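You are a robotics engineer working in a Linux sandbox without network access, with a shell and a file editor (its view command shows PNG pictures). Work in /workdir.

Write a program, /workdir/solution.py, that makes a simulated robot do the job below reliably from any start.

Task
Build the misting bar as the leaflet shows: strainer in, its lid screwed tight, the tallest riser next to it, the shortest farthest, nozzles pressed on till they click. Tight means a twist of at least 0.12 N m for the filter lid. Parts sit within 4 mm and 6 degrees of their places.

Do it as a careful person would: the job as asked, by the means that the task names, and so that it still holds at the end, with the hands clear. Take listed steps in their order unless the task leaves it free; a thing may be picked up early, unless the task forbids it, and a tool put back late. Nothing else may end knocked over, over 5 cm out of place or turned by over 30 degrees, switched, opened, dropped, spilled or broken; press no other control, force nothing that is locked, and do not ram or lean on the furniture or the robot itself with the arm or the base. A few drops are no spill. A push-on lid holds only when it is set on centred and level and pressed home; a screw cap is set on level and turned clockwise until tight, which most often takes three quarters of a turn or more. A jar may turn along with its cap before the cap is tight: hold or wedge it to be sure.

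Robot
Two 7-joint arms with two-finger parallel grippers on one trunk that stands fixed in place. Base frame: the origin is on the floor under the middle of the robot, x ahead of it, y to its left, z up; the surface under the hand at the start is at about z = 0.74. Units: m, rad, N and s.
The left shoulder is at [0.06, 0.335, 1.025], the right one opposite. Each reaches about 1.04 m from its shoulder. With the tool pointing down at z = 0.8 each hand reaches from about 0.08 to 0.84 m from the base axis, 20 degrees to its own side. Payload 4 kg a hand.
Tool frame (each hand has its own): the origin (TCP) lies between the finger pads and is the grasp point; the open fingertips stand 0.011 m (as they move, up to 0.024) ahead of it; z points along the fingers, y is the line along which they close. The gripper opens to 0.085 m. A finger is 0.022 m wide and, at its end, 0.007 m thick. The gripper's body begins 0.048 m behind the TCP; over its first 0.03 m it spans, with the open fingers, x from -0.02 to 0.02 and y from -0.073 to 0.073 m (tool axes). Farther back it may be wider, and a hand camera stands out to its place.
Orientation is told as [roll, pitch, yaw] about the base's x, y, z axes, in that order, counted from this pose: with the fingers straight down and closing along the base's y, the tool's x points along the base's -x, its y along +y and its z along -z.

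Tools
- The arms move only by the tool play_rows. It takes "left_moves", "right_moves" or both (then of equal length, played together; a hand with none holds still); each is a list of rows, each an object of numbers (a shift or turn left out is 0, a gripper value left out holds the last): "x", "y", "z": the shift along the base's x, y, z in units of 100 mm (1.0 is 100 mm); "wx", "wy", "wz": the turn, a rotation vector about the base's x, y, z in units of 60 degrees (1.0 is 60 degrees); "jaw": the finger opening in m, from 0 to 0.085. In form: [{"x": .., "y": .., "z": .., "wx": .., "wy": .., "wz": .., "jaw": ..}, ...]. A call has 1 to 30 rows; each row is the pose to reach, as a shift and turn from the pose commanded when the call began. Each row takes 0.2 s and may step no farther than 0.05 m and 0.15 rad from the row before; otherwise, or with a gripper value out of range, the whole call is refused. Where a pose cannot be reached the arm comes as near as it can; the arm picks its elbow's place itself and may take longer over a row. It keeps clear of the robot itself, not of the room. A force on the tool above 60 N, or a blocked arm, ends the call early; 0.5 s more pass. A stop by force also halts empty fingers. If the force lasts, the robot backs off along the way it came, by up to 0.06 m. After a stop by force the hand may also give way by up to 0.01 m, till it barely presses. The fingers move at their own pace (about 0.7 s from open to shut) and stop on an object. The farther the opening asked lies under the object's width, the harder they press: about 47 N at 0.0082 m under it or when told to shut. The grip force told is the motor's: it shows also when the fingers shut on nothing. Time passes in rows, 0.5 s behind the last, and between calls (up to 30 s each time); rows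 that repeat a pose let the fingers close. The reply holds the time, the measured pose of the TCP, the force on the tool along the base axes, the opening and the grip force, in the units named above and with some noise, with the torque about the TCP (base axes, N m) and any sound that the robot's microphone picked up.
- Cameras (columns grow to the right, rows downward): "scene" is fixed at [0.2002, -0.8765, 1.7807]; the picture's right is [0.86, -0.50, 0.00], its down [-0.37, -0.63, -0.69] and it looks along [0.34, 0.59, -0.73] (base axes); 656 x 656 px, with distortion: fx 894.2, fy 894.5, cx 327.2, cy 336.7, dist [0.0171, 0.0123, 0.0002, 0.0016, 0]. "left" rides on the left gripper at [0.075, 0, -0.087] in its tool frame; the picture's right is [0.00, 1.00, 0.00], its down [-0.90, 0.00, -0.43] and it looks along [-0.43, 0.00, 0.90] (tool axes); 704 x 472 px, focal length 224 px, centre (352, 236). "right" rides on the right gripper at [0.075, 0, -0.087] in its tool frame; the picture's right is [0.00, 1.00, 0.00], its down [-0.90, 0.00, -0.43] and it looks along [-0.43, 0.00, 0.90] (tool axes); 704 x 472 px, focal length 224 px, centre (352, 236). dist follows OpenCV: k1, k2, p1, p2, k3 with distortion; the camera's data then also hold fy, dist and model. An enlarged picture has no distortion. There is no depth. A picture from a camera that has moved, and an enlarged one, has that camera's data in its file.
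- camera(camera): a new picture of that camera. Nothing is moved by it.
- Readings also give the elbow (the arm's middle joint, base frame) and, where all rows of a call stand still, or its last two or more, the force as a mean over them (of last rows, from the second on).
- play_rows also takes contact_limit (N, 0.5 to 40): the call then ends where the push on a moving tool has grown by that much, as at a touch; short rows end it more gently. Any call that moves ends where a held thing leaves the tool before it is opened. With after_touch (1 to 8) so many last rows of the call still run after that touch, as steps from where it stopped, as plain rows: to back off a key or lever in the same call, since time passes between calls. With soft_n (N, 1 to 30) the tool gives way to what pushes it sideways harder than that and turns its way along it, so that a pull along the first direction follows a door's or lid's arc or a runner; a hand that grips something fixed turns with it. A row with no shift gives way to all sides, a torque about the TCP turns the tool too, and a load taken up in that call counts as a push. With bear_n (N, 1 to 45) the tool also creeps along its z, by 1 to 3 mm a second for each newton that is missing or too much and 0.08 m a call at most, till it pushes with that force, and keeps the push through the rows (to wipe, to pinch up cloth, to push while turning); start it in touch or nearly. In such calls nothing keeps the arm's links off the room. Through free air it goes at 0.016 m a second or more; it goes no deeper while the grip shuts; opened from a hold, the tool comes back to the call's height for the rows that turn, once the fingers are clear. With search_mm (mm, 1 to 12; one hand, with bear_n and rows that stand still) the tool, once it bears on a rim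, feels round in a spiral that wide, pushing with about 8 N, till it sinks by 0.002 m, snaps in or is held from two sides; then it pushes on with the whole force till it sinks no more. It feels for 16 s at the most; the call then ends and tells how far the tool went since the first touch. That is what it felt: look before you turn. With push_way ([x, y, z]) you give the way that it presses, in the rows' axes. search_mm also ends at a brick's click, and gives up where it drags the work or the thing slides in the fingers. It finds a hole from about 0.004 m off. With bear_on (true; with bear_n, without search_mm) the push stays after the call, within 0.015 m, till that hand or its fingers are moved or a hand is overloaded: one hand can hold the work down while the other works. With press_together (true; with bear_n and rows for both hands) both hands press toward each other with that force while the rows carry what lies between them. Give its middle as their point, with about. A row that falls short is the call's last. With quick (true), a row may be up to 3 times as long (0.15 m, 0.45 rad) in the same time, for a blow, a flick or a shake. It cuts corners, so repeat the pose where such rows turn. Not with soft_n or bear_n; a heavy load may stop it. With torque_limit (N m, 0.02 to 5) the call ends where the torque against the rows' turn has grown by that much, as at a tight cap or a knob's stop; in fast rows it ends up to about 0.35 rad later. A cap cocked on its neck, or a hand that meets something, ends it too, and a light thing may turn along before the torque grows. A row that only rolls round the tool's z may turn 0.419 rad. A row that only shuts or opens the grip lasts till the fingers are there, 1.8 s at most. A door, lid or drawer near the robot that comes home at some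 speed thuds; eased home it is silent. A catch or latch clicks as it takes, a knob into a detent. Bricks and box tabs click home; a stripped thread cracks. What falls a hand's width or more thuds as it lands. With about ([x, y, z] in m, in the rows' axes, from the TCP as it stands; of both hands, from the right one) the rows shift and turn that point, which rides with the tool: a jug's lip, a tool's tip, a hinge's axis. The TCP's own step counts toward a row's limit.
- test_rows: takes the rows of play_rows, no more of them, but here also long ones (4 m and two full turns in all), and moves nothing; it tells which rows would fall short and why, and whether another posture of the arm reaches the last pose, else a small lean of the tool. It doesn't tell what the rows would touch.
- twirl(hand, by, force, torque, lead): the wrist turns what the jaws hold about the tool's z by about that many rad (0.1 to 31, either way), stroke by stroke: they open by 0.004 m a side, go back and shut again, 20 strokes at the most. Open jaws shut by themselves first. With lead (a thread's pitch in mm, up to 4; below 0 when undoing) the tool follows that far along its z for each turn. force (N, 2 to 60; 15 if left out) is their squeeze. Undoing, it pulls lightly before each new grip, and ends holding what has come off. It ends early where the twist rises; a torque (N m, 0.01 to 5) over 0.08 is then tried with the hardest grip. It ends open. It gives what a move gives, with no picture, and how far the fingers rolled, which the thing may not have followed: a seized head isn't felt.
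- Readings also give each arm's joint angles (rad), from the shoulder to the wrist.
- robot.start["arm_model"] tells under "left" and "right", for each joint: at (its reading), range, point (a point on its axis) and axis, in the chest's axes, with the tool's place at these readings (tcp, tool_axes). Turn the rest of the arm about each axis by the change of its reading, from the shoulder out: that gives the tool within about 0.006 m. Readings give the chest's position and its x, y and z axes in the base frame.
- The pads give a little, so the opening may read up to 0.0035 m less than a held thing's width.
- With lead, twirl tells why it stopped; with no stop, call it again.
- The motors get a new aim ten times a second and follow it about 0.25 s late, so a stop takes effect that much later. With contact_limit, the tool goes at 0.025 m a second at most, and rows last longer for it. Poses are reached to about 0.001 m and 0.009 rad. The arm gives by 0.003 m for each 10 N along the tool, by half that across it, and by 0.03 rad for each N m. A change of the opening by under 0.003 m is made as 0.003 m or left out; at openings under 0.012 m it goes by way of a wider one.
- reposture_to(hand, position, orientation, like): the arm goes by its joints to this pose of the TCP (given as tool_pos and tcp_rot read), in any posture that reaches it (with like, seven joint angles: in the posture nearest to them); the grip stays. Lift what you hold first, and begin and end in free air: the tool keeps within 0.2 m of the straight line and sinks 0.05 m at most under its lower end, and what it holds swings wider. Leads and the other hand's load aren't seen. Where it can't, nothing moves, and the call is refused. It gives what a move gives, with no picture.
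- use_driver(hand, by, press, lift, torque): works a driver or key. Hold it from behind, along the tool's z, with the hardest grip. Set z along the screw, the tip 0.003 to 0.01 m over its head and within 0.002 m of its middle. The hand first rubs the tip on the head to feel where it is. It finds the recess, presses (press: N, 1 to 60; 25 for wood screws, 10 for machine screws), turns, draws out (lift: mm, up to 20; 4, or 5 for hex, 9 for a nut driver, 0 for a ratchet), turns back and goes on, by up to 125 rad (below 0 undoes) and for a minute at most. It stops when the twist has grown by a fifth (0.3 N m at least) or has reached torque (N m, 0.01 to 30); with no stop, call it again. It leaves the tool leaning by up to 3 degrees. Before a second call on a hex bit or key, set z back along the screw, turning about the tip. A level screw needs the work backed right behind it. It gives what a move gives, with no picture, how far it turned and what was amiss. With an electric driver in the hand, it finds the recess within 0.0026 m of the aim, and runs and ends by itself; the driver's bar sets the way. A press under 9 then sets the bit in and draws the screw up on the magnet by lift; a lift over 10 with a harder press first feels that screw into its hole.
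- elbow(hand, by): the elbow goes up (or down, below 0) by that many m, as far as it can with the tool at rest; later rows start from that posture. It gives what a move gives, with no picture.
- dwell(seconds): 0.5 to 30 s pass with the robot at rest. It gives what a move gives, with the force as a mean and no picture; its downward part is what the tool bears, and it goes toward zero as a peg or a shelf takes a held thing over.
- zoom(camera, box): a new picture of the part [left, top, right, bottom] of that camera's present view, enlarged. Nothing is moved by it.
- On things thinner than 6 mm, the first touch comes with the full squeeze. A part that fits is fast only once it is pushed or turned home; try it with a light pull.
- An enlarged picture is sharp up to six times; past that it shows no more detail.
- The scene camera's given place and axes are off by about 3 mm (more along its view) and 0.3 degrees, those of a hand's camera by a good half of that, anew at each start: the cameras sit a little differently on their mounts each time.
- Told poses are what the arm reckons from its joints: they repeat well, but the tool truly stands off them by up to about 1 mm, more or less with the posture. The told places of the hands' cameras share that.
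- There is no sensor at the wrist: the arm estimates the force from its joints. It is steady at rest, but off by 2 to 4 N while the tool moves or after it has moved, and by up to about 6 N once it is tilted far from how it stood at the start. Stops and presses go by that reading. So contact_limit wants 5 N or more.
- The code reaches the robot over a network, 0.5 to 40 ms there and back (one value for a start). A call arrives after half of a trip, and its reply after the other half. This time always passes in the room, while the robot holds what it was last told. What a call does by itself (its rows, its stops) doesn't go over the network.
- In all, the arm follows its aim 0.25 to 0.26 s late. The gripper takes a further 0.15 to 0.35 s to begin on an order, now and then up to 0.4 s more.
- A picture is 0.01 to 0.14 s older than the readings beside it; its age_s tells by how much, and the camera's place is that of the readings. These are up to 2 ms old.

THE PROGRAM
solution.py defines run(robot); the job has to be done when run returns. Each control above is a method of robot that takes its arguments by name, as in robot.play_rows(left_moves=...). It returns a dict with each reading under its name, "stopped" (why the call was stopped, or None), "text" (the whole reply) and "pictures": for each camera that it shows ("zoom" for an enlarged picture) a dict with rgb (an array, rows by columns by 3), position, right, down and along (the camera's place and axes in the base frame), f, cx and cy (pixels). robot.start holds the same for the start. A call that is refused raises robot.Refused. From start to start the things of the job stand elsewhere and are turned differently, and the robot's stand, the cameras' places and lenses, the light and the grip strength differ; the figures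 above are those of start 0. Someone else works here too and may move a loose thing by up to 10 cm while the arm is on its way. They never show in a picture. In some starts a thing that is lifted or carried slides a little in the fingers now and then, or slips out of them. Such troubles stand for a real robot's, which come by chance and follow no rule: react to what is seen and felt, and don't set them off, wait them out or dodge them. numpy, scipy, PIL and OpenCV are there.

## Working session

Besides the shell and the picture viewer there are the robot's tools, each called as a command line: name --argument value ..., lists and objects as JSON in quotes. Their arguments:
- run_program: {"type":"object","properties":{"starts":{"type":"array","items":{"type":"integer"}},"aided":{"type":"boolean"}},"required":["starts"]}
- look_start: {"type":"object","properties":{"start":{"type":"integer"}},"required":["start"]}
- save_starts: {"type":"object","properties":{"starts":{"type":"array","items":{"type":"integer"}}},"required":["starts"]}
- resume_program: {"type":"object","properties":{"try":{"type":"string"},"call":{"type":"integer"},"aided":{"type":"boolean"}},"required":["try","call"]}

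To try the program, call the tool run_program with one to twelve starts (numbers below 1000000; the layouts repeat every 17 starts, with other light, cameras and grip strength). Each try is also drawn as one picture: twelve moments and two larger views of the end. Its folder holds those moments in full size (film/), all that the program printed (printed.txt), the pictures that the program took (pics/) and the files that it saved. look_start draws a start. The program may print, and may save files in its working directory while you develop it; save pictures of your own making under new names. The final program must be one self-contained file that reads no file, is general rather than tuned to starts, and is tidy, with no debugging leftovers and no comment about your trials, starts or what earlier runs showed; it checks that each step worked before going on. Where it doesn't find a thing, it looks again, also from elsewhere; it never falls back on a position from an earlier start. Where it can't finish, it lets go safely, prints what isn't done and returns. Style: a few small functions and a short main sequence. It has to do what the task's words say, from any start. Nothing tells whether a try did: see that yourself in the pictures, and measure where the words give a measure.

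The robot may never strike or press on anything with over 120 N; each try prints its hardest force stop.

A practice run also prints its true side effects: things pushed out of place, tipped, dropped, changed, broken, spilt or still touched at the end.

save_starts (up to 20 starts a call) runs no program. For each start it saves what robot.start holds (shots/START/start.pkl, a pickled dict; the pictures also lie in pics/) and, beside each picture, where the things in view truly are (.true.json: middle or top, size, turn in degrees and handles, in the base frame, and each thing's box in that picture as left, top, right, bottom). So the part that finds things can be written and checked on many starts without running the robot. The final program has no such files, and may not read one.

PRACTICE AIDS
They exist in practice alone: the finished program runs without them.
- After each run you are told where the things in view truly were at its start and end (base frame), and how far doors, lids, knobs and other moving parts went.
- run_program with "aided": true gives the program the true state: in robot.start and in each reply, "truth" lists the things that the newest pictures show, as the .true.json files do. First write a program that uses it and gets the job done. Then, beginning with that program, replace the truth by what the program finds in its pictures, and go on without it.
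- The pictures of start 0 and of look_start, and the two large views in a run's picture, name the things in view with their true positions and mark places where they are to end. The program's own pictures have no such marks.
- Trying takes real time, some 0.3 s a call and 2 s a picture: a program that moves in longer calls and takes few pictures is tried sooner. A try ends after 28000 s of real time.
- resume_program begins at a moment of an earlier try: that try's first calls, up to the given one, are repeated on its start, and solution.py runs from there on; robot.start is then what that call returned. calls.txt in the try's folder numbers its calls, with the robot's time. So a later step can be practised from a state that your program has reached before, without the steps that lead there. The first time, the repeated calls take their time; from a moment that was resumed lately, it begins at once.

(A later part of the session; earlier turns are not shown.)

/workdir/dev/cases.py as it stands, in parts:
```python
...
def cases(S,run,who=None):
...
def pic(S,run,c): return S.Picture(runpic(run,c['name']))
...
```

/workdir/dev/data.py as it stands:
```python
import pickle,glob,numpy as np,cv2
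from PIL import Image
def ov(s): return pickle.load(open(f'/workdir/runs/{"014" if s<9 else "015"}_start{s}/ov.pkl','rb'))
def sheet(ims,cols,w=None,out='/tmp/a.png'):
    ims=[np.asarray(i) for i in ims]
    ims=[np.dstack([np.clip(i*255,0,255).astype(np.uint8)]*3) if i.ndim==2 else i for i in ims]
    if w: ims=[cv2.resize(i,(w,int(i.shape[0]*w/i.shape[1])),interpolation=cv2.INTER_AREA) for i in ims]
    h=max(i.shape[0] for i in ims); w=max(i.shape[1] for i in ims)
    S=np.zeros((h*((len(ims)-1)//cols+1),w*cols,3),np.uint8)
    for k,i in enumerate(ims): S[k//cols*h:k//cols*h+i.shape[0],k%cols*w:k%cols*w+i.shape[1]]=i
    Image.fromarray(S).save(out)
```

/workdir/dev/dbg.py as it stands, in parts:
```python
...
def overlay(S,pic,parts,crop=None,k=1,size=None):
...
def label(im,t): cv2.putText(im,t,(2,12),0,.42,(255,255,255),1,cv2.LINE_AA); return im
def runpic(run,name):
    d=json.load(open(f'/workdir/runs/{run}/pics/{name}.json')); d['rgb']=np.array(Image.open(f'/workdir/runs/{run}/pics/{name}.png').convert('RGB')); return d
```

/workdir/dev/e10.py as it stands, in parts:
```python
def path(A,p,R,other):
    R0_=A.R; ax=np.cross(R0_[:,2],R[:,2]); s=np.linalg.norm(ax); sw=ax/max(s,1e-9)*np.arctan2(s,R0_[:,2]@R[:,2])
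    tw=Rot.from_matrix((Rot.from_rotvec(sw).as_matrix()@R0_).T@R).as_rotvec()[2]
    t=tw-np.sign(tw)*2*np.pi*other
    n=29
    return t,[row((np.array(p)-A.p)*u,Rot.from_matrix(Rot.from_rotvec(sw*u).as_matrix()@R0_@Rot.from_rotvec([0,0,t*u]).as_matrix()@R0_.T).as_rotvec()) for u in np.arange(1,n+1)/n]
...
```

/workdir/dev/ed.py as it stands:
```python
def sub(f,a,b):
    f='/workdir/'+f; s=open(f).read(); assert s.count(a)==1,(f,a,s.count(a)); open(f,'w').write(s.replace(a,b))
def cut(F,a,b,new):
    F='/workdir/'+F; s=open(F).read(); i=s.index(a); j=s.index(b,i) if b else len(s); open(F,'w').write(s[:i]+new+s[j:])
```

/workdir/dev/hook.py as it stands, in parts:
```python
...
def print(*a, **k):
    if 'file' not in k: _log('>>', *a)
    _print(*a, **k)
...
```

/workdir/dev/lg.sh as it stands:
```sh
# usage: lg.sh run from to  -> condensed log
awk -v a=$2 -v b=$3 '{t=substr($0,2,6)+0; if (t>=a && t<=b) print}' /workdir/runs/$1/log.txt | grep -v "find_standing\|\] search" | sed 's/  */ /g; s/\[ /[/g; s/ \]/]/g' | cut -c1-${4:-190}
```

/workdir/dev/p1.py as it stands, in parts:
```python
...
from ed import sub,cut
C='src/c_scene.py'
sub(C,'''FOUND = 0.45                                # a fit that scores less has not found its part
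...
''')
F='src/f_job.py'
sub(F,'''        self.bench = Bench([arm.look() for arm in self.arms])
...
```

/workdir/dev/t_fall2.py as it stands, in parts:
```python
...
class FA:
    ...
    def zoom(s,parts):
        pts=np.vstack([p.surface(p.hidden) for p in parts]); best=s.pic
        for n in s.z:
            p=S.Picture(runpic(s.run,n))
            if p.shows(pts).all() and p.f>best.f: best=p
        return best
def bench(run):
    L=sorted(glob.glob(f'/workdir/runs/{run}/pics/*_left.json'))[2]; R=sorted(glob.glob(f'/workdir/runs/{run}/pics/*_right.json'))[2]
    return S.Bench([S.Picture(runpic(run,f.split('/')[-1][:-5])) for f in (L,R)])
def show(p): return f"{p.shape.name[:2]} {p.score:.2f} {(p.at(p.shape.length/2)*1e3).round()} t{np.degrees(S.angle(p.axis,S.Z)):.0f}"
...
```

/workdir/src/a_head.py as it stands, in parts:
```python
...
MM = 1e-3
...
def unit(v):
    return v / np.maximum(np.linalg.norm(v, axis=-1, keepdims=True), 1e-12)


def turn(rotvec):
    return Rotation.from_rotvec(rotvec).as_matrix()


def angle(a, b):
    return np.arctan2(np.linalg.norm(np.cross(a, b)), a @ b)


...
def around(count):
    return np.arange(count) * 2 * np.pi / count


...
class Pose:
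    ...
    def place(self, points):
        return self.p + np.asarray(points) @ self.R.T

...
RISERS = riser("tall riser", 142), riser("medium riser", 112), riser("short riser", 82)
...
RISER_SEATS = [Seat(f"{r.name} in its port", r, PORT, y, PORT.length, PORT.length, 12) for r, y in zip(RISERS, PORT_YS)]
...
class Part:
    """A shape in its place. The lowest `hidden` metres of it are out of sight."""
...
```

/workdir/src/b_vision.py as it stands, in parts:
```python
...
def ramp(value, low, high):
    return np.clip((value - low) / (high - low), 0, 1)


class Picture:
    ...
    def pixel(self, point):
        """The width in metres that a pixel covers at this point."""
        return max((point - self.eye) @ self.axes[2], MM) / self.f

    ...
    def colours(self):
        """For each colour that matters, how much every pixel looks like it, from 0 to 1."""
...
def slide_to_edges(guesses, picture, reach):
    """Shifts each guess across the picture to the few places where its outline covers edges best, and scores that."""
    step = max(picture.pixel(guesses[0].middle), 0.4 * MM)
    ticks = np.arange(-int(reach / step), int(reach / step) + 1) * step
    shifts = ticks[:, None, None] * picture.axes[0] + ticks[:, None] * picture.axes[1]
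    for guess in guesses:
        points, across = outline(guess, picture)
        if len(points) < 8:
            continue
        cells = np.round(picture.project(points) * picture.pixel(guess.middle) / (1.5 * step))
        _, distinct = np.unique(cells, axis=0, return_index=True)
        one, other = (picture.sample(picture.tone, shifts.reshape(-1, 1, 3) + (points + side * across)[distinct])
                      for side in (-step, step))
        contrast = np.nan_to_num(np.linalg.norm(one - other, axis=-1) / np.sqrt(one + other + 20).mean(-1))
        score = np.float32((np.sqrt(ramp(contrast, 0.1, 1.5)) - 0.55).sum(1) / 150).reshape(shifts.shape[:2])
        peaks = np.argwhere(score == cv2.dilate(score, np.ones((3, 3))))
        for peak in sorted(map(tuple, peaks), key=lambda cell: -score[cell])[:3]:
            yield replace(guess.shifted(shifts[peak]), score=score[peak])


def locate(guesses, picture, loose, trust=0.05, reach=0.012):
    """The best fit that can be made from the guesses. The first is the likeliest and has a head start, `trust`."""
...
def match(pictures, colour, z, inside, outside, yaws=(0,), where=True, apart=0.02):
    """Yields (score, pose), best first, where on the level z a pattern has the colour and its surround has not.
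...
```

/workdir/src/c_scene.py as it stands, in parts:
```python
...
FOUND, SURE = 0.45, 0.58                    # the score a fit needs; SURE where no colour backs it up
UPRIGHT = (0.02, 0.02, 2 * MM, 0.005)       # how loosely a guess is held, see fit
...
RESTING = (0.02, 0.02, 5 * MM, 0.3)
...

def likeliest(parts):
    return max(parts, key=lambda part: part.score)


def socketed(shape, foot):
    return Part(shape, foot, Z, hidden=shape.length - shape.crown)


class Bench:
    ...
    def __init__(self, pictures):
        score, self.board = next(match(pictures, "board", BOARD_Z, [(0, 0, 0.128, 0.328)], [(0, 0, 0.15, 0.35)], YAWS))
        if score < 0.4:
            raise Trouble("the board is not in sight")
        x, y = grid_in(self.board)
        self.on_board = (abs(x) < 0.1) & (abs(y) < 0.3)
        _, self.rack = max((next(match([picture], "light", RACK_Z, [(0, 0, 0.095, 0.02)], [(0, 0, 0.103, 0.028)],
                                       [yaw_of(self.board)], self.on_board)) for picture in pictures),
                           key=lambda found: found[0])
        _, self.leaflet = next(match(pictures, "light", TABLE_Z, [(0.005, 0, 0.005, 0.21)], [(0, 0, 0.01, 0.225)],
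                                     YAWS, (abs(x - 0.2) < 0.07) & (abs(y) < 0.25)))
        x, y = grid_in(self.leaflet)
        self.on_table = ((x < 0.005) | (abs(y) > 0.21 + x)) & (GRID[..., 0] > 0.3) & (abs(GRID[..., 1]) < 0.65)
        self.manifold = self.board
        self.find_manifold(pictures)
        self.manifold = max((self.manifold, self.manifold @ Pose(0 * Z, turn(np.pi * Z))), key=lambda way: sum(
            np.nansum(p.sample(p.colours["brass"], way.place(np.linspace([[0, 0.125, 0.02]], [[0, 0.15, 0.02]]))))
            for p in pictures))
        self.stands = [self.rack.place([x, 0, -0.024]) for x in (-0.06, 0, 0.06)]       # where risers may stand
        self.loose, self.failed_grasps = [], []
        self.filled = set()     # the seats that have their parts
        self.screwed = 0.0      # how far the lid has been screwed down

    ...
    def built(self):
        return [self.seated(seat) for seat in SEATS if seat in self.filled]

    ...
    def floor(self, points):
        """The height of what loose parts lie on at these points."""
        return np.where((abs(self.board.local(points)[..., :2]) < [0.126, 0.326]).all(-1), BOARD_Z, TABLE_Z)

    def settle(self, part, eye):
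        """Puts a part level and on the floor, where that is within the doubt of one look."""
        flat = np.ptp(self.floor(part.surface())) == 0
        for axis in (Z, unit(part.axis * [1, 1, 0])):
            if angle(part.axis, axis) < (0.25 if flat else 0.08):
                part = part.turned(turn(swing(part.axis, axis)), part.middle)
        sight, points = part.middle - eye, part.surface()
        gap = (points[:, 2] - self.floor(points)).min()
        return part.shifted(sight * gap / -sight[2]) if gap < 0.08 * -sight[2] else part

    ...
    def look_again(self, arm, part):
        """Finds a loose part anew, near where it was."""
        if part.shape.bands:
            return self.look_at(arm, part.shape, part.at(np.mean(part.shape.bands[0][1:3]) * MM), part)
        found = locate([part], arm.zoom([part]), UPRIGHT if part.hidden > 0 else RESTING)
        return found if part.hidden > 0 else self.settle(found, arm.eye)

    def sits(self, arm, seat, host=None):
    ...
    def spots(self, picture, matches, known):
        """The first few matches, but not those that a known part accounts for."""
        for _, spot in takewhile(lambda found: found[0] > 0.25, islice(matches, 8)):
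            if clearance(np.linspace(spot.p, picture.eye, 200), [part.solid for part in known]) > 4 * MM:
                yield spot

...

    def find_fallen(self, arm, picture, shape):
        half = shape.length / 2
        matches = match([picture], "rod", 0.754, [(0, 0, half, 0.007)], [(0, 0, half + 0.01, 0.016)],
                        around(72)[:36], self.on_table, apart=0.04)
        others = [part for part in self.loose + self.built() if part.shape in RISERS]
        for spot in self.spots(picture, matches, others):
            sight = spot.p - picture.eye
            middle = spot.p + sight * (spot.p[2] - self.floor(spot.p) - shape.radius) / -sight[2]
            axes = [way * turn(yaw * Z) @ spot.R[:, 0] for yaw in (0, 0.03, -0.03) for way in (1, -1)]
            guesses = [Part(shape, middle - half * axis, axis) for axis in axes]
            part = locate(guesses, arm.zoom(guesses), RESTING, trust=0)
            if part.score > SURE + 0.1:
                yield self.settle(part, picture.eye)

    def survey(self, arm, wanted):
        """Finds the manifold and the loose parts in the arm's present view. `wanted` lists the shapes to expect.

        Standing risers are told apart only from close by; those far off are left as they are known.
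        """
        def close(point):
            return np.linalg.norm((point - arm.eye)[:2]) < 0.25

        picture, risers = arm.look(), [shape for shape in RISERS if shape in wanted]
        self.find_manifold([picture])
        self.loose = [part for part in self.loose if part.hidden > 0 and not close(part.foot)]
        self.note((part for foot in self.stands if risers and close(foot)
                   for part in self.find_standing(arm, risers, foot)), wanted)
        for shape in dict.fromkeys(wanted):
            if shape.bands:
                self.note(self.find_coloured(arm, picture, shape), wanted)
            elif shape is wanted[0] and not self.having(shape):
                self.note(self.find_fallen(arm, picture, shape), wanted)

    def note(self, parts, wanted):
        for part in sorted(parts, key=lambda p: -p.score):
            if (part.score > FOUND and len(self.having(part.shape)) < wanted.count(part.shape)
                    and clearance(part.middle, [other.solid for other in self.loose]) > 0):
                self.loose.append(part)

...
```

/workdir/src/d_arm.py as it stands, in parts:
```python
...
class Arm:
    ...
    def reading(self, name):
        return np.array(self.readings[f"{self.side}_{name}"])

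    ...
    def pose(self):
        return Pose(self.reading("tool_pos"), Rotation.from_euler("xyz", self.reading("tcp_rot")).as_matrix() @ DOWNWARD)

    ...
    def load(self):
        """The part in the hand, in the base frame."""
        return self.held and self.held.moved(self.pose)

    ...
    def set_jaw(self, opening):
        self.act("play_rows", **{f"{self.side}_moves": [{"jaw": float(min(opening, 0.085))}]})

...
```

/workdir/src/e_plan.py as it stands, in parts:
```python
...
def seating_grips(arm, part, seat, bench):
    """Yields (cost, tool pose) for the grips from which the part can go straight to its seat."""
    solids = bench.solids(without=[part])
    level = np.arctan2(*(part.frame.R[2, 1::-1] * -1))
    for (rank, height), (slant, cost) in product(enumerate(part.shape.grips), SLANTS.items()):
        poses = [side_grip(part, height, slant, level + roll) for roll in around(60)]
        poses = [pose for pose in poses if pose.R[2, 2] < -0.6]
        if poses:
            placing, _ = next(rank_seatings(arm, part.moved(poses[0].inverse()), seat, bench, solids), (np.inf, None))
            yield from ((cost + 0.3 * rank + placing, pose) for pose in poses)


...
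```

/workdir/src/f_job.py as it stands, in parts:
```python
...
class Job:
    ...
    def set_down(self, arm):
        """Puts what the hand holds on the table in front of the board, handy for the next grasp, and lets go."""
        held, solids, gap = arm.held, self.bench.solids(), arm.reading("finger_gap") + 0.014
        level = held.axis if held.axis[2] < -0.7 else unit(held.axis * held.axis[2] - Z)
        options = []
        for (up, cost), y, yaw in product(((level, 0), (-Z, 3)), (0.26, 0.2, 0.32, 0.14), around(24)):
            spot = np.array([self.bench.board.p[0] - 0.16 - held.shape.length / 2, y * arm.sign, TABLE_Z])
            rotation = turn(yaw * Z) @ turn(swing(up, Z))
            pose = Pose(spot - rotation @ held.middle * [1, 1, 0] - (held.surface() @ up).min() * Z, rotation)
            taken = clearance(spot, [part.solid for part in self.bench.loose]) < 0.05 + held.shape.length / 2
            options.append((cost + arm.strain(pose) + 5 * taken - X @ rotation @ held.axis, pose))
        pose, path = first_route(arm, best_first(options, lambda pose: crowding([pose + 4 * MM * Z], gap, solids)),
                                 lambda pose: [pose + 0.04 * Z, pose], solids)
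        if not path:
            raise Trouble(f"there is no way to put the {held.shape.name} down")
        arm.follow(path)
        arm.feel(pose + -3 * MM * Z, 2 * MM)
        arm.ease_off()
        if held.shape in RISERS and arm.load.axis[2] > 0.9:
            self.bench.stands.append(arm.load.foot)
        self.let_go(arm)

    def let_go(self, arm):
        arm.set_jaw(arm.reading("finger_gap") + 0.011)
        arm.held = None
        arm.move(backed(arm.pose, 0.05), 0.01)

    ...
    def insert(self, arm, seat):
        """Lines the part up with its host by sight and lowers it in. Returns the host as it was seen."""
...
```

```bash
cd /workdir; grep -n "zoom" runs/029_start1/calls.txt | awk '$0 ~ /102\./' | head; ls runs/029_start1/pics | grep zoom | grep png | sed -n 1,60p | tr '\n' ' '; python3 - <<'E'
import pickle
C=pickle.load(open('runs/029_start1/cases.pkl','rb'))
for c in C:
    if c['who']=='insert': print(c['t'],c['n'],c['pics'],c['guesses'])
E
cat dev/cases.py
```

```text
74:74 102.9 s zoom
010_zoom.png 011_zoom.png 012_zoom.png 017_zoom.png 018_zoom.png 019_zoom.png 024_zoom.png 043_zoom.png 051_zoom.png 058_zoom.png 059_zoom.png 060_zoom.png 061_zoom.png 062_zoom.png 063_zoom.png 064_zoom.png 066_zoom.png 072_zoom.png 089_zoom.png 090_zoom.png 110_zoom.png 118_zoom.png 125_zoom.png 126_zoom.png 127_zoom.png 128_zoom.png 129_zoom.png 130_zoom.png 132_zoom.png 133_zoom.png 134_zoom.png 139_zoom.png 140_zoom.png 141_zoom.png 142_zoom.png 143_zoom.png 144_zoom.png 145_zoom.png 146_zoom.png 147_zoom.png 152_zoom.png 153_zoom.png 154_zoom.png 155_zoom.png 156_zoom.png 157_zoom.png 159_zoom.png 163_zoom.png 181_zoom.png 182_zoom.png 200_zoom.png 208_zoom.png 215_zoom.png 216_zoom.png 217_zoom.png 218_zoom.png 219_zoom.png 220_zoom.png 221_zoom.png 222_zoom.png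 102.8 22 [(1322.6, array([-161.3, -383.5]), array([0.4785, 0.0812, 1.0345]))] [('port', array([0.678 , 0.0135, 0.789 ]), array([0., 0., 1.]), np.float64(0.019))]
211.5 50 [(1322.6, array([-149.5, -371.7]), array([0.4779, 0.0815, 1.0354]))] [('port', array([0.678 , 0.0135, 0.789 ]), array([0., 0., 1.]), np.float64(0.019))]
337.5 73 [(1322.6, array([-143.6, -377.6]), array([0.4762, 0.0778, 1.0346]))] [('port', array([0.678 , 0.0115, 0.789 ]), array([0., 0., 1.]), np.float64(0.019))]
427.5 86 [(1322.6, array([ 853.5, -377.6]), array([ 0.6356, -0.1945,  1.0347]))] [('port', array([0.678 , 0.0115, 0.789 ]), array([0., 0., 1.]), np.float64(0.019))]
500.0 98 [(1322.6, array([-167.2, -389.4]), array([0.4798, 0.079 , 1.0344]))] [('port', array([0.68  , 0.0135, 0.789 ]), array([0., 0., 1.]), np.float64(0.019))]
575.9 110 [(1322.6, array([-143.6, -383.5]), array([0.4776, 0.0792, 1.0344]))] [('port', array([0.678 , 0.0135, 0.789 ]), array([0., 0., 1.]), np.float64(0.019))]
import sys; sys.path.insert(0,'/workdir/dev')
from dbg import *
def cases(S,run,who=None):
    C=pickle.load(open(f'/workdir/runs/{run}/cases.pkl','rb'))
    idx={}
    for f in glob.glob(f'/workdir/runs/{run}/pics/*.json'):
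        if f.endswith('true.json'): continue
        d=json.load(open(f))
        if 'f' in d: idx[(round(d['f'],2),round(d['cx'],1),round(d['cy'],1),*np.round(d['position'],4))]=f.split('/')[-1][:-5]
    sh={s.name:s for s in (*S.RISERS,S.STRAINER,S.LID,S.NOZZLE,S.BOWL,S.PORT)}
    for c in C:
        if who and not who(c): continue
        f,ce,eye=c['pics'][-1]; k=(round(f,2),round(ce[0],1),round(ce[1],1),*np.round(eye,4))
        if k not in idx: continue
        c['name']=idx[k]; c['G']=[S.Part(sh[n],a,b,h) for n,a,b,h in c['guesses']]
        yield c
def pic(S,run,c): return S.Picture(runpic(run,c['name']))
def err(part,truth):
    T=[t for t in truth or [] if part.shape.name in t['name']]
    if not T: return None
    mid=part.at(part.shape.length/2); t=min(T,key=lambda t:np.linalg.norm(t['centre']-mid)); return ((mid-t['centre'])*1e3).round(1)
```

```bash
cd /workdir; python3 - <<'E'
import sys; sys.path.insert(0,'dev')
from cases import *
S=load('c')
ims=[]
for c in cases(S,'029_start1',lambda c:c['who']=='insert'):
    p=pic(S,'029_start1',c)
    ims.append(label(overlay(S,p,c['G'],size=400),c['name']))
Image.fromarray(np.hstack([i[:260] for i in ims[2:5]])).save('/tmp/a.png')
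E
```

```text
(no output)
```

View /tmp/a.png

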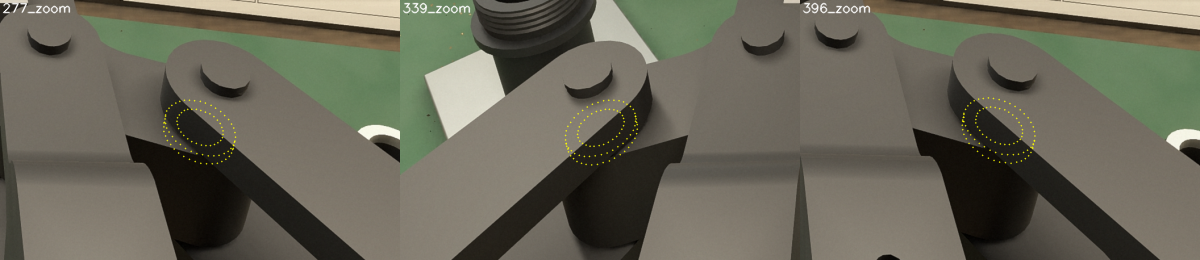

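```bash
cd /workdir; for s in 0 7 15; do echo == $s; grep -n "DROPPED" runs/029_start$s/log.txt; ls runs/029_start$s/pics | grep -v zoom | grep png | tr '\n' ' '; echo; done; cat dev/t_fall2.py; sh dev/lg.sh 029_start15 130 2000 170 | grep -v "find_fallen.* 0\.[0-5]" | head -70
```

```text
== 0
45:[ 111.8] >> Trying again: DROPPED short riser at [ 576. -200.  915.]
000_left.png 000_right.png 000_scene.png 001_left.png 002_right.png 007_left.png 008_right.png 009_right.png 016_right.png 055_right.png 093_right.png 119_right.png 128_left.png 135_right.png 150_right.png 163_right.png 179_right.png 192_left.png 202_left.png 214_left.png 226_left.png 237_right.png 246_left.png 252_right.png 266_right.png 281_right.png 291_right.png 308_left.png 316_left.png 328_left.png 337_left.png 348_right.png 357_left.png 363_right.png 377_right.png 393_right.png 402_right.png 419_left.png 427_left.png 440_left.png 448_left.png 460_right.png 468_left.png 475_right.png 490_right.png 499_right.png 514_right.png 527_left.png 539_left.png 547_left.png 557_left.png 568_right.png 576_left.png 583_right.png 598_right.png 607_right.png 621_right.png 637_left.png 648_left.png 656_left.png 665_left.png 679_right.png 687_left.png 693_right.png 703_right.png 718_right.png 729_right.png 746_left.png 755_left.png 765_left.png 774_left.png 787_right.png 796_left.png 802_right.png 811_right.png 824_right.png 838_right.png 855_left.png 863_left.png 873_left.png 882_left.png 896_right.png 904_left.png 
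== 7
30:[  78.2] >> Trying again: DROPPED medium riser at [ 642. -114.  909.]
000_left.png 000_right.png 000_scene.png 001_left.png 002_right.png 007_left.png 008_right.png 009_right.png 016_right.png 056_right.png 081_right.png 090_left.png 097_right.png 110_right.png 121_right.png 137_right.png 151_left.png 160_left.png 166_left.png 178_left.png 188_right.png 196_left.png 203_right.png 213_right.png 228_right.png 239_right.png 254_left.png 260_left.png 271_left.png 278_left.png 289_right.png 297_left.png 304_right.png 314_right.png 329_right.png 339_right.png 355_left.png 360_left.png 370_left.png 379_left.png 389_right.png 397_left.png 404_right.png 419_right.png 430_right.png 443_right.png 455_left.png 465_left.png 472_left.png 480_left.png 488_right.png 495_left.png 502_right.png 517_right.png 527_right.png 539_right.png 552_left.png 563_left.png 571_left.png 579_left.png 587_right.png 594_left.png 601_right.png 612_right.png 624_right.png 633_right.png 651_left.png 659_left.png 667_left.png 672_left.png 685_right.png 692_left.png 698_right.png 710_right.png 722_right.png 731_right.png 748_left.png 756_left.png 764_left.png 770_left.png 783_right.png 791_left.png 
== 15
15:[  40.6] >> Trying again: DROPPED tall riser at [ 600. -162.  947.]
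000_left.png 000_right.png 000_scene.png 001_left.png 002_right.png 007_left.png 008_right.png 009_right.png 016_right.png 042_right.png 049_left.png 056_right.png 070_right.png 082_right.png 096_right.png 111_left.png 121_left.png 125_left.png 133_left.png 143_right.png 150_left.png 156_right.png 168_right.png 181_right.png 193_right.png 289_right.png 295_left.png 302_right.png 311_right.png 323_right.png 332_right.png 344_left.png 347_left.png 353_left.png 360_left.png 372_right.png 378_left.png 385_right.png 397_right.png 406_right.png 416_right.png 427_left.png 433_left.png 439_left.png 448_left.png 454_right.png 460_left.png 467_right.png 478_right.png 488_right.png 497_right.png 509_left.png 514_left.png 521_left.png 530_left.png 536_right.png 542_left.png 548_right.png 557_right.png 569_right.png 576_right.png 590_left.png 598_left.png 607_left.png 610_left.png 619_right.png 626_left.png 632_right.png 641_right.png 649_right.png 659_right.png 673_left.png 679_left.png 688_left.png 691_left.png 701_right.png 707_left.png 
import sys; sys.path.insert(0,'/workdir/dev')
from dbg import *
S=load('e')
class FA:
    def __init__(s,run,n):
        s.run,s.n=run,n; s.pic=S.Picture(runpic(run,n)); s.eye=s.pic.eye
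        s.z=[]
        for f in sorted(glob.glob(f'/workdir/runs/{run}/pics/*_zoom.json')):
            d=json.load(open(f))
            if np.linalg.norm(np.array(d['position'])-s.eye)<1e-3: s.z.append(f.split('/')[-1][:-5])
    def look(s): return s.pic
    def zoom(s,parts):
        pts=np.vstack([p.surface(p.hidden) for p in parts]); best=s.pic
        for n in s.z:
            p=S.Picture(runpic(s.run,n))
            if p.shows(pts).all() and p.f>best.f: best=p
        return best
def bench(run):
    L=sorted(glob.glob(f'/workdir/runs/{run}/pics/*_left.json'))[2]; R=sorted(glob.glob(f'/workdir/runs/{run}/pics/*_right.json'))[2]
    return S.Bench([S.Picture(runpic(run,f.split('/')[-1][:-5])) for f in (L,R)])
def show(p): return f"{p.shape.name[:2]} {p.score:.2f} {(p.at(p.shape.length/2)*1e3).round()} t{np.degrees(S.angle(p.axis,S.Z)):.0f}"
if __name__=='__main__':
    B=bench('023_start2')
    for n in ('271_right','302_right','332_right','367_right'):
        A=FA('023_start2',n); t=time.time(); print(n,[show(p) for p in B.find_fallen(A,A.pic,S.RISERS[0])],round(time.time()-t,1))
    B=bench('023_start14')
    for f in sorted(glob.glob('/workdir/runs/023_start14/pics/*_right.json'))[3:6]+sorted(glob.glob('/workdir/runs/023_start14/pics/*_left.json'))[3:5]:
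        n=f.split('/')[-1][:-5]; A=FA('023_start14',n); t=time.time(); print(n,[show(p) for f in B.stands for p in B.find_standing(A,S.RISERS,f)],round(time.time()-t,1),[show(p) for p in B.find_fallen(A,A.pic,S.RISERS[0])])
[140.4] fit#49 find_fallen tall riser 0.66 foot [503.4 -257.5 747.7] tilt 84.7 err [9.8 -34. -21.7] tilt 76
[140.4] >> Trying again: no tall riser is in sight
[140.4] inspect
[151.3] sits tall riser in its port False 0.29 [618.3 -55.6 793.1] err [55.3 154.2 88.1] tilt 76
[158.8] sits tall riser in its port False 0.31 [621.4 -28.9 790.6] err [58.8 180.7 85.6] tilt 76
[158.8] install tall riser in its port
[166.1] fit#58 find_fallen tall riser 0.65 foot [505.2 -247.6 769.9] tilt 91.1 err [1.8 1. -7.4] tilt 76
[191.4] fit#72 find_fallen tall riser 0.63 foot [510.5 -237.8 775.] tilt 93.0 err [11.6 2.5 -4.7] tilt 76
[203.0] fit#78 find_fallen tall riser 0.70 foot [615.5 -188.5 785.6] tilt 104.8 err [-10.1 -6.5 -8.6] tilt 76
[223.5] fit#84 look_again tall riser 0.71 foot [615.8 -188. 790.1] tilt 104.4 err [-9.9 -6.3 -3.6] tilt 76
[227.3] feel short 0.3 lat [0.1 0.3] F [3.6 2.6 2.3] 
[231.2] took True right p [561.1 -194.5 826.7] q 1.45 1.54 1.59 1.76 -0.95 0.93 -2.72 F [1.5 2.1 -2.5] gap 14.8 gf 40.2 elb [121. 87. 1030.] opening 30.9 tool tilt 50 bet
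[249.4] fit#85 measure_held tall riser 0.55 foot [677.9 -161. 843.2] tilt 0.6 err [-0.6 -1.5 7.2] tilt 180
[249.4] presented heading 60 right p [667.4 -178.4 897.9] q -0.03 1.17 0.34 1.73 1.14 -1.76 -0.36 F [4.1 1.9 -1.9] gap 14.8 gf 40.1 elb [448. -348. 1188.]
[249.4] fit#86 insert port 0.86 foot [631.4 -38.2 788.8] tilt 0.0 
[253.6] fit#87 insert port 0.67 foot [631.4 -34.2 785.8] tilt 0.2 
[253.6] fit#88 measure_held tall riser 0.57 foot [630.9 -38.4 848.2] tilt 0.5 err [-0.5 -1.2 8.2] tilt 180
[261.9] lowered depth 4.9 lat [1.1 0.2] F [2. -0.6 3.5] k 1.000
[263.9] pushed [622.3 -55.1 861.8] F [0. -1.5 12.1] from -2.2 click False 0.1/9 0.1/12 0.0/14
[267.2] fit#89 measure_held tall riser 0.59 foot [627.5 -48.4 851.2] tilt 12.9 err [3.1 1.6 9.4] tilt 180
[275.7] act play_rows stopped in row 12 (right hand): the arm was blocked (forearm on something outside); the commanded pose is now the measured one right p [619. -51.8 8
[275.7] >> Trying again: the right arm is blocked
[275.7] set_down right
[283.6] act play_rows stopped in row 8 (right hand): the held thing left the tool; the commanded pose is now the measured one right p [589.5 -65.6 842.4] q 0.87 0.99 0.87
[283.6] >> Trying again: the right arm stopped: stopped in row 8 (right hand): the held thing left the tool; the commanded pose is now the measured one
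[286.4] inspect
[301.3] act reposture_to None right p [550.1 -260. 1049.6] q 0.42 0.27 0.33 1.57 -0.07 1.05 -0.09 F [3.3 0.6 -1.7] gap 10.8 gf 0.0 elb [167. -289. 1430.] 
[302.8] sits tall riser in its port False 0.30 [624.1 -52. 789.2] err [-11.1 -16.2 0.2] tilt 176
[310.3] sits tall riser in its port False 0.34 [616.8 -28.5 795.] err [-15.3 7.1 5.9] tilt 176
[310.3] install tall riser in its port
[383.0] >> Trying again: no tall riser is in sight
[383.0] inspect
[397.4] sits tall riser in its port False 0.34 [614.6 -51.4 791.1] err [-16.3 -16.7 2.] tilt 176
[404.9] sits tall riser in its port False 0.35 [616.3 -26.6 795.4] err [-15.7 8.5 6.4] tilt 176
[404.9] install tall riser in its port
[483.0] >> Trying again: no tall riser is in sight
[483.0] inspect
[490.5] sits tall riser in its port False 0.34 [614.4 -50.4 789.5] err [-16.3 -15.6 0.4] tilt 176
[498.0] sits tall riser in its port False 0.33 [615.5 -28.6 794.8] err [-15.9 7. 5.8] tilt 176
[498.0] install tall riser in its port
[577.3] >> Trying again: no tall riser is in sight
[577.3] inspect
[584.7] sits tall riser in its port False 0.34 [622.6 -51.8 789.2] err [-11.9 -16.3 0.2] tilt 176
[592.2] sits tall riser in its port False 0.34 [617.3 -28.1 794.6] err [-15. 7.5 5.6] tilt 176
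[592.2] install tall riser in its port
[664.9] >> Trying again: no tall riser is in sight
[664.9] inspect
[678.2] sits tall riser in its port False 0.32 [614.8 -49.5 789.] err [-16. -14.9 -0.1] tilt 176
[685.6] sits tall riser in its port False 0.34 [616.4 -28.3 794.6] err [-15.3 7.2 5.6] tilt 176
[685.6] install tall riser in its port
[754.8] >> Trying again: no tall riser is in sight
[754.8] inspect
[767.9] sits tall riser in its port False 0.29 [616.1 -51.8 790.7] err [-15.7 -17. 1.7] tilt 176
[775.3] sits tall riser in its port False 0.30 [616.1 -29.2 794.4] err [-15.5 6.4 5.4] tilt 176
[775.3] >> Giving up: 8 tries have failed
[779.4] >> Not done: tall riser in its port, medium riser in its port, short riser in its port
[779.4] cpu 328.284880425
```

```bash
cd /workdir; python3 - <<'E'
import sys; sys.path.insert(0,'dev')
from dbg import *
S=load('c')
rows=[]
for run,n in (('029_start0','135_right'),('029_start7','097_right'),('029_start15','056_right')):
    p=S.Picture(runpic(run,n))
    a=p.rgb.astype(np.uint8)[40:340,100:600]; b=(np.dstack([p.colours['rod']]*3)*255).astype(np.uint8)[40:340,100:600]
    rows.append(np.hstack([a,b]))
Image.fromarray(np.vstack(rows)).save('/tmp/a.png')
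E
```

```text
(no output)
```

View /tmp/a.png

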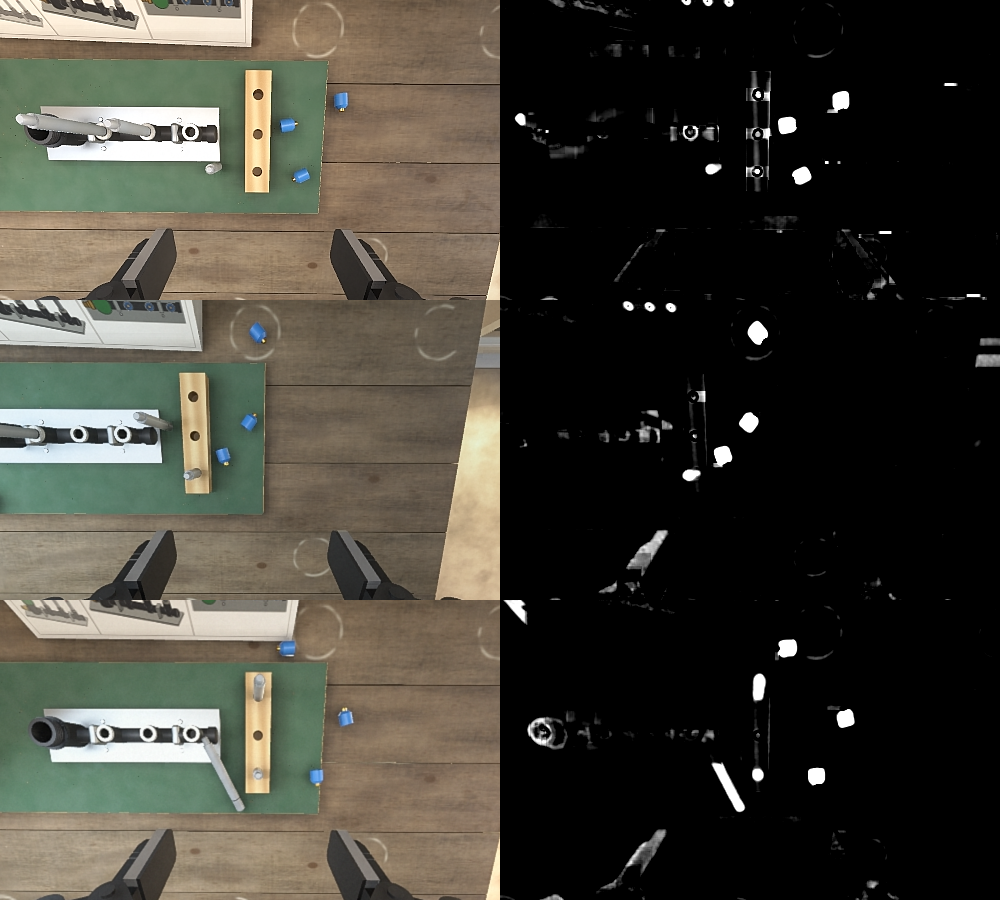

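```bash
cd /workdir; python3 - <<'E'
import sys; sys.path.insert(0,'dev')
from dbg import *
S=load('c')
rows=[]
for run,ns in (('029_start0',('135_right','192_left')),('029_start7',('097_right','151_left')),('029_start15',('056_right','111_left'))):
    row=[]
    for n in ns:
        p=S.Picture(runpic(run,n)); q=S.Picture(runpic(run,'008_right' if 'right' in n else '007_left'))
        print(n,(p.eye-q.eye)*1e3,np.abs(p.axes-q.axes).max())
        d=np.linalg.norm(np.log(p.tone+20)-np.log(q.tone+20),axis=-1)
        b=(np.dstack([S.ramp(d,0.0,0.4)]*3)*255).astype(np.uint8)[20:340,50:650]
        row.append(b)
    rows.append(np.hstack(row))
Image.fromarray(np.vstack(rows)).save('/tmp/a.png')
E
```

```text
135_right [ 0.2 -1.  -0.6] 0.0053
192_left [ 0.5  0.2 -0.6] 0.0007
097_right [-0.1 -0.8 -0.5] 0.0055
151_left [ 0.1  0.5 -0.3] 0.0029
056_right [ 0.2 -0.2  0. ] 0.0055
111_left [-0.3  0.1 -0.1] 0.0015999999999999903
```

View /tmp/a.png

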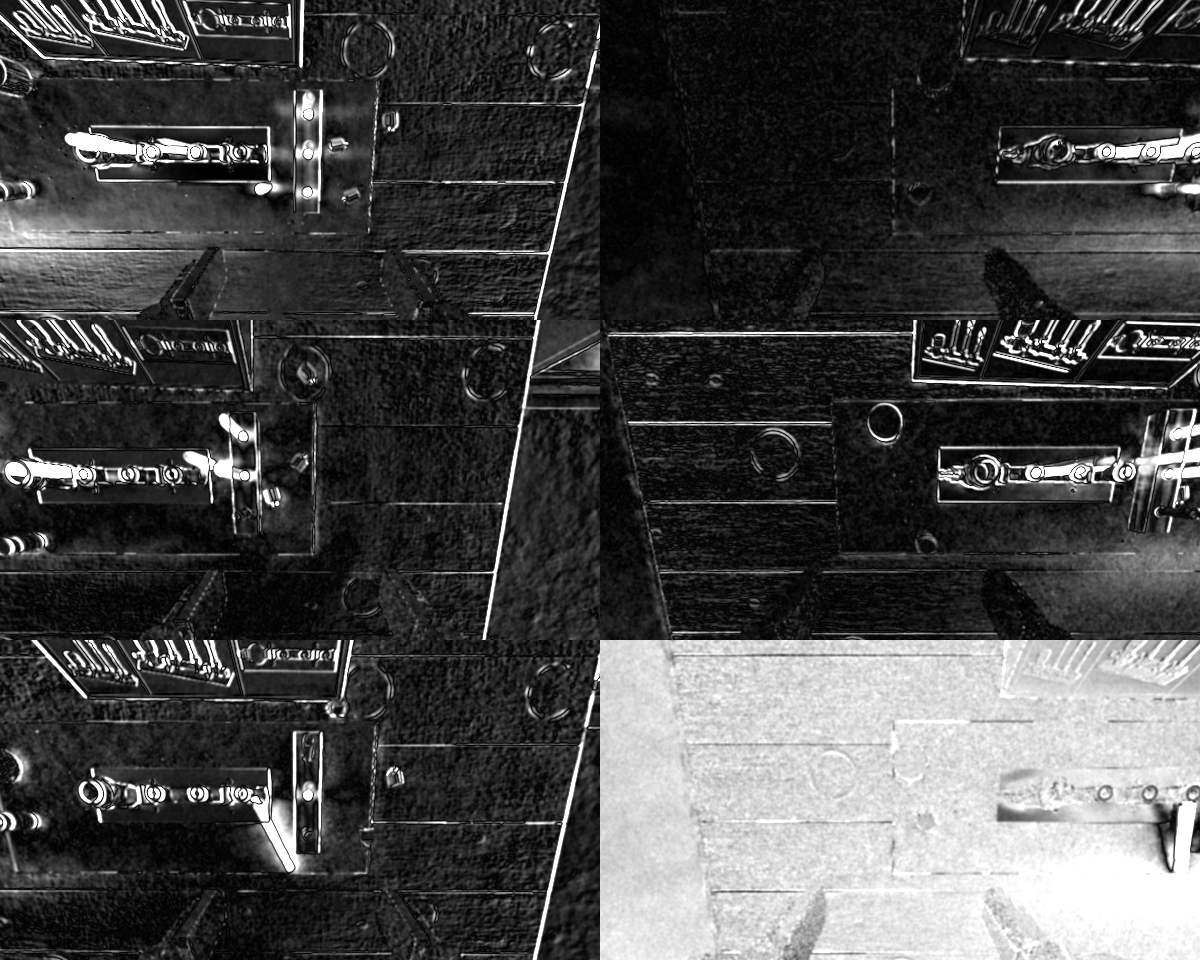

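```bash
cd /workdir; cat dev/ed.py
python3 - <<'E'
import sys; sys.path.insert(0,'dev')
from ed import *
sub('src/e_plan.py','''        poses = [pose for pose in poses if pose.R[2, 2] < -0.6]
        if poses:
''','''        poses = [pose for pose in poses if pose.R[2, 2] < -0.6]
        if poses and (slant < 45 or height < 0.06):     # a level hand that grips high up hides the seat
''')
sub('src/c_scene.py','''def likeliest(parts):''','''def leaning(shape, middle, axis, sight):
    """Guesses for a rod that lies as it seems, or leans along the line of sight; a list for each way round."""
    axes = [unit(turn(yaw * Z) @ axis + tilt * unit(sight))
            for tilt in (0, 0.15, -0.15, 0.3, -0.3, 0.55, -0.55) for yaw in (0, 0.03, -0.03)]
    rises = [sight / sight[2] * (abs(a[2]) - abs(axis[2])) * shape.length / 2 for a in axes]
    return [[Part(shape, middle + rise - way * a * shape.length / 2, way * a) for a, rise in zip(axes, rises)]
            for way in (1, -1)]


def likeliest(parts):''')
sub('src/c_scene.py','''        self.stands = [self.rack.place([x, 0, -0.024]) for x in (-0.06, 0, 0.06)]       # where risers may stand
        self.loose, self.failed_grasps = [], []
''','''        self.holes = [self.rack.place([x, 0, -0.024]) for x in (-0.06, 0, 0.06)]
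        self.loose, self.failed_grasps = [], []
        self.released = {}      # where a part of each shape has last left the hand
''')
sub('src/c_scene.py','''            if angle(part.axis, axis) < (0.25 if flat else 0.08):''','''            if angle(part.axis, axis) < (0.25 if flat and part.shape.bands else 0.08):''')
sub('src/c_scene.py','''        found = locate([part], arm.zoom([part]), UPRIGHT if part.hidden > 0 else RESTING)
        return found if part.hidden > 0 else self.settle(found, arm.eye)
''','''        if part.hidden > 0:
            return locate([part], arm.zoom([part]), UPRIGHT)
        return self.look_at_rod(arm, part.shape, part.middle, part.axis)

    def look_at_rod(self, arm, shape, middle, axis):
        ways = leaning(shape, middle, axis, middle - arm.eye)
        picture = arm.zoom(ways[0])
        return self.settle(likeliest(locate(guesses, picture, RESTING, 0, 0.024) for guesses in ways), arm.eye)
''')
cut('src/c_scene.py','    def find_fallen','    def survey','''    def find_fallen(self, arm, picture, shape):
        """Yields what may be a riser outside the rack: standing where it left the hand, lying or leaning."""
        if shape in self.released:
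            feet = [self.released[shape] * [1, 1, 0] + [x, y, 0] for x, y in product(np.arange(-3, 4) * 0.015, repeat=2)]
            guesses = [Part(shape, foot + self.floor(foot) * Z, Z) for foot in feet]
            part = locate(guesses, arm.zoom(guesses), UPRIGHT, 0, 0.01)
            yield replace(socketed(shape, part.foot), score=part.score)
        half = shape.length / 2
        matches = match([picture], "rod", 0.754, [(0, 0, half, 0.007)], [(0, 0, half + 0.01, 0.016)],
                        around(72)[:36], self.on_table, apart=0.04)
        for spot in self.spots(picture, matches, [part for part in self.loose + self.built() if part.shape in RISERS]):
            sight = spot.p - picture.eye
            middle = spot.p + sight * (spot.p[2] - self.floor(spot.p) - shape.radius) / -sight[2]
            yield self.look_at_rod(arm, shape, middle, spot.R[:, 0])

''')
sub('src/b_vision.py','''    step = max(picture.pixel(guesses[0].middle), 0.4 * MM)''','''    step = max(picture.pixel(guesses[0].middle), reach / 30, 0.4 * MM)''')
sub('src/c_scene.py','for foot in self.stands if','for foot in self.holes if')
sub('src/c_scene.py','''                self.note(self.find_fallen(arm, picture, shape), wanted)''','''                self.note((part for part in self.find_fallen(arm, picture, shape) if part.score > SURE + 0.1), wanted)''')
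sub('src/f_job.py','''        if held.shape in RISERS and arm.load.axis[2] > 0.9:
            self.bench.stands.append(arm.load.foot)
''','')
sub('src/f_job.py','''        arm.set_jaw(arm.reading("finger_gap") + 0.011)
        arm.held = None
''','''        arm.set_jaw(arm.reading("finger_gap") + 0.011)
        self.bench.released[arm.held.shape], arm.held = arm.load.middle, None
''')
E
cat > dev/t_fall3.py <<'E'
import sys; sys.path.insert(0,'/workdir/dev')
from t_fall2 import *
def truth(run,n):
    try: T=json.load(open(f'/workdir/runs/{run}/pics/{n}.true.json'))
    except Exception: return ''
    T=T if isinstance(T,list) else T.get('things',T)
    return [(t['name'][:2],(np.array(t['centre'])*1e3).round(),t['tilt']) for t in T if 'riser' in t['name']]
for run,k,rel,ns,filled in (('029_start0',2,(.586,-.22,.9),('135_right','150_right','163_right','179_right','192_left'),2),('029_start7',1,(.66,-.13,.9),('097_right','110_right','121_right','137_right','151_left'),1),('029_start15',0,(.6,-.162,.9),('056_right','070_right','082_right','096_right','111_left'),0)):
    B=bench(run); B.released[S.RISERS[k]]=np.array(rel); B.filled=set(S.RISER_SEATS[:filled])
    for n in ns:
        A=FA(run,n); t=time.time(); print(run,n,[show(p) for p in B.find_fallen(A,A.pic,S.RISERS[k])],round(time.time()-t,1),flush=True)
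E
python3 dev/t_fall3.py
```

```text
def sub(f,a,b):
    f='/workdir/'+f; s=open(f).read(); assert s.count(a)==1,(f,a,s.count(a)); open(f,'w').write(s.replace(a,b))
def cut(F,a,b,new):
    F='/workdir/'+F; s=open(F).read(); i=s.index(a); j=s.index(b,i) if b else len(s); open(F,'w').write(s[:i]+new+s[j:])
029_start0 135_right ['sh 0.84 [ 578. -198.  793.] t0', 'sh 0.60 [563. 256. 755.] t104', 'sh 0.28 [ 639. -288.  765.] t102', 'sh 0.51 [576. 238. 766.] t104', 'sh 0.28 [316. 183. 754.] t104', 'sh 0.23 [ 697. -415.  764.] t65', 'sh 0.60 [580. 286. 755.] t106', 'sh 0.24 [ 585. -220.  768.] t77', 'sh 0.29 [323. 112. 751.] t97'] 43.5
029_start0 150_right ['sh 0.67 [ 579. -197.  794.] t0', 'sh 0.45 [ 575. -182.  771.] t111', 'sh 0.21 [ 682. -407.  766.] t62', 'sh 0.32 [ 641. -291.  764.] t100', 'sh 0.44 [620.  57. 762.] t95', 'sh 0.37 [ 573. -166.  770.] t110', 'sh 0.23 [ 651. -319.  783.] t53'] 28.3
029_start0 163_right ['sh 0.74 [ 578. -198.  792.] t0', 'sh 0.43 [440. 167. 747.] t90', 'sh 0.26 [494. 113. 759.] t90', 'sh 0.32 [ 563. -219.  770.] t110', 'sh 0.41 [560. 245. 766.] t103', 'sh 0.40 [ 355. -310.  757.] t108', 'sh 0.26 [ 640. -284.  767.] t105', 'sh 0.42 [423. 179. 754.] t104', 'sh 0.26 [608.  70. 778.] t61'] 37.9
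029_start0 179_right ['sh 0.76 [ 579. -197.  791.] t0', 'sh 0.76 [ 719. -431.  752.] t84', 'sh 0.74 [ 715. -461.  756.] t77', 'sh 0.59 [579. 250. 759.] t90', 'sh 0.53 [ 682. -405.  756.] t78', 'sh 0.75 [ 719. -488.  751.] t85'] 6.0
029_start0 192_left ['sh 0.70 [ 577. -206.  791.] t0', 'sh 0.44 [ 576. -220.  777.] t63', 'sh 0.49 [ 573. -261.  759.] t90', 'sh 0.69 [ 570. -279.  778.] t62', 'sh 0.37 [618.  59. 775.] t67', 'sh 0.37 [ 577. -197.  766.] t104', 'sh 0.32 [644.  19. 773.] t70'] 27.3
029_start7 097_right ['me 0.69 [624. -86. 806.] t0', 'me 0.20 [435. -64. 757.] t103', 'me 0.29 [ 573. -177.  782.] t65', 'me 0.26 [ 632. -238.  769.] t80', 'me 0.27 [624. 194. 771.] t105', 'me 0.54 [ 766. -673.  753.] t98', 'me 0.54 [507. 234. 770.] t104'] 39.3
029_start7 110_right ['me 0.77 [ 647. -116.  807.] t0', 'me 0.18 [ 465. -224.  757.] t102', 'me 0.62 [ 566. -152.  776.] t112', 'me 0.62 [ 567. -154.  775.] t109', 'me 0.46 [649. -63. 768.] t101', 'me 0.29 [ 621. -246.  779.] t114', 'me 0.45 [648. -70. 768.] t101', 'me 0.23 [ 478. -242.  767.] t81', 'me 0.53 [ 670. -187.  765.] t84'] 39.6
029_start7 121_right ['me 0.80 [ 646. -115.  808.] t0', 'me 0.21 [487. 109. 766.] t70', 'me 0.35 [ 317. -473.  756.] t102', 'me 0.22 [343. 316. 757.] t103', 'me 0.29 [371. 276. 759.] t106', 'me 0.22 [492. 102. 764.] t111', 'me 0.31 [ 629. -228.  779.] t114', 'me 0.30 [326. 297. 760.] t77', 'me 0.25 [ 540. -201.  778.] t113'] 48.0
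029_start7 137_right ['me 0.79 [ 647. -116.  808.] t0', 'me 0.74 [673. -94. 767.] t82', 'me 0.59 [ 610. -134.  781.] t67', 'me 0.64 [ 569. -167.  779.] t114', 'me 0.77 [703. -70. 759.] t90', 'me 0.27 [ 612. -235.  780.] t68', 'me 0.40 [645. -45. 789.] t57', 'me 0.61 [669. 162. 759.] t90', 'me 0.70 [ 637. -185.  767.] t82'] 23.3
029_start7 151_left ['me 0.65 [ 651. -133.  806.] t0', 'me 0.78 [ 568. -227.  769.] t103', 'me 0.49 [ 656. -175.  767.] t101', 'me 0.59 [ 657. -186.  777.] t112', 'me 0.37 [416. 458. 757.] t103', 'me 0.76 [ 568. -224.  764.] t96', 'me 0.37 [ 652. -112.  767.] t100', 'me 0.57 [ 566. -264.  755.] t99', 'me 0.22 [441. 449. 767.] t69'] 31.0
029_start15 056_right ['ta 0.70 [ 626. -124.  824.] t0', 'ta 0.84 [ 565. -213.  780.] t73', 'ta 0.74 [ 565. -212.  779.] t74', 'ta 0.69 [ 519. -232.  766.] t108', 'ta 0.19 [448. -74. 768.] t110', 'ta 0.63 [585. 218. 775.] t105', 'ta 0.54 [ 726. -290.  757.] t99', 'ta 0.44 [ 652. -282.  771.] t80'] 27.3
029_start15 070_right ['ta 0.66 [ 628. -121.  823.] t0', 'ta 0.67 [ 563. -204.  759.] t90', 'ta 0.81 [ 563. -214.  775.] t77', 'ta 0.24 [ 698. -247.  781.] t110', 'ta 0.58 [ 691. -265.  792.] t121', 'ta 0.40 [ 524. -233.  766.] t96', 'ta 0.55 [ 565. -256.  787.] t66', 'ta 0.60 [630.  70. 767.] t97'] 27.2
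029_start15 082_right ['ta 0.51 [ 639. -125.  822.] t0', 'ta 0.77 [ 560. -213.  773.] t79', 'ta 0.75 [ 576. -208.  766.] t96', 'ta 0.17 [467. 129. 759.] t90', 'ta 0.58 [ 692. -282.  786.] t116', 'ta 0.56 [ 697. -315.  768.] t98', 'ta 0.68 [421. 174. 753.] t96', 'ta 0.67 [462. 120. 766.] t108', 'ta 0.62 [ 525. -227.  768.] t110'] 18.6
029_start15 096_right ['ta 0.54 [ 577. -208.  822.] t0', 'ta 0.84 [ 561. -215.  780.] t73', 'ta 0.88 [ 562. -214.  777.] t75', 'ta 0.47 [ 526. -230.  768.] t99', 'ta 0.55 [643.  27. 765.] t96', 'ta 0.72 [ 621. -284.  797.] t57', 'ta 0.69 [ 610. -283.  773.] t79', 'ta 0.64 [ 578. -271.  787.] t67', 'ta 0.52 [ 613. -395.  760.] t103'] 16.2
029_start15 111_left ['ta 0.49 [ 628. -109.  825.] t0', 'ta 0.44 [402.  14. 754.] t96', 'ta 0.52 [370.  85. 779.] t120', 'ta 0.49 [ 605. -269.  776.] t106', 'ta 0.76 [ 565. -210.  778.] t75', 'ta 0.41 [405.  15. 747.] t90', 'ta 0.71 [ 586. -264.  779.] t108', 'ta 0.20 [352. -39. 764.] t106', 'ta 0.71 [ 567. -360.  759.] t90'] 34.4
```

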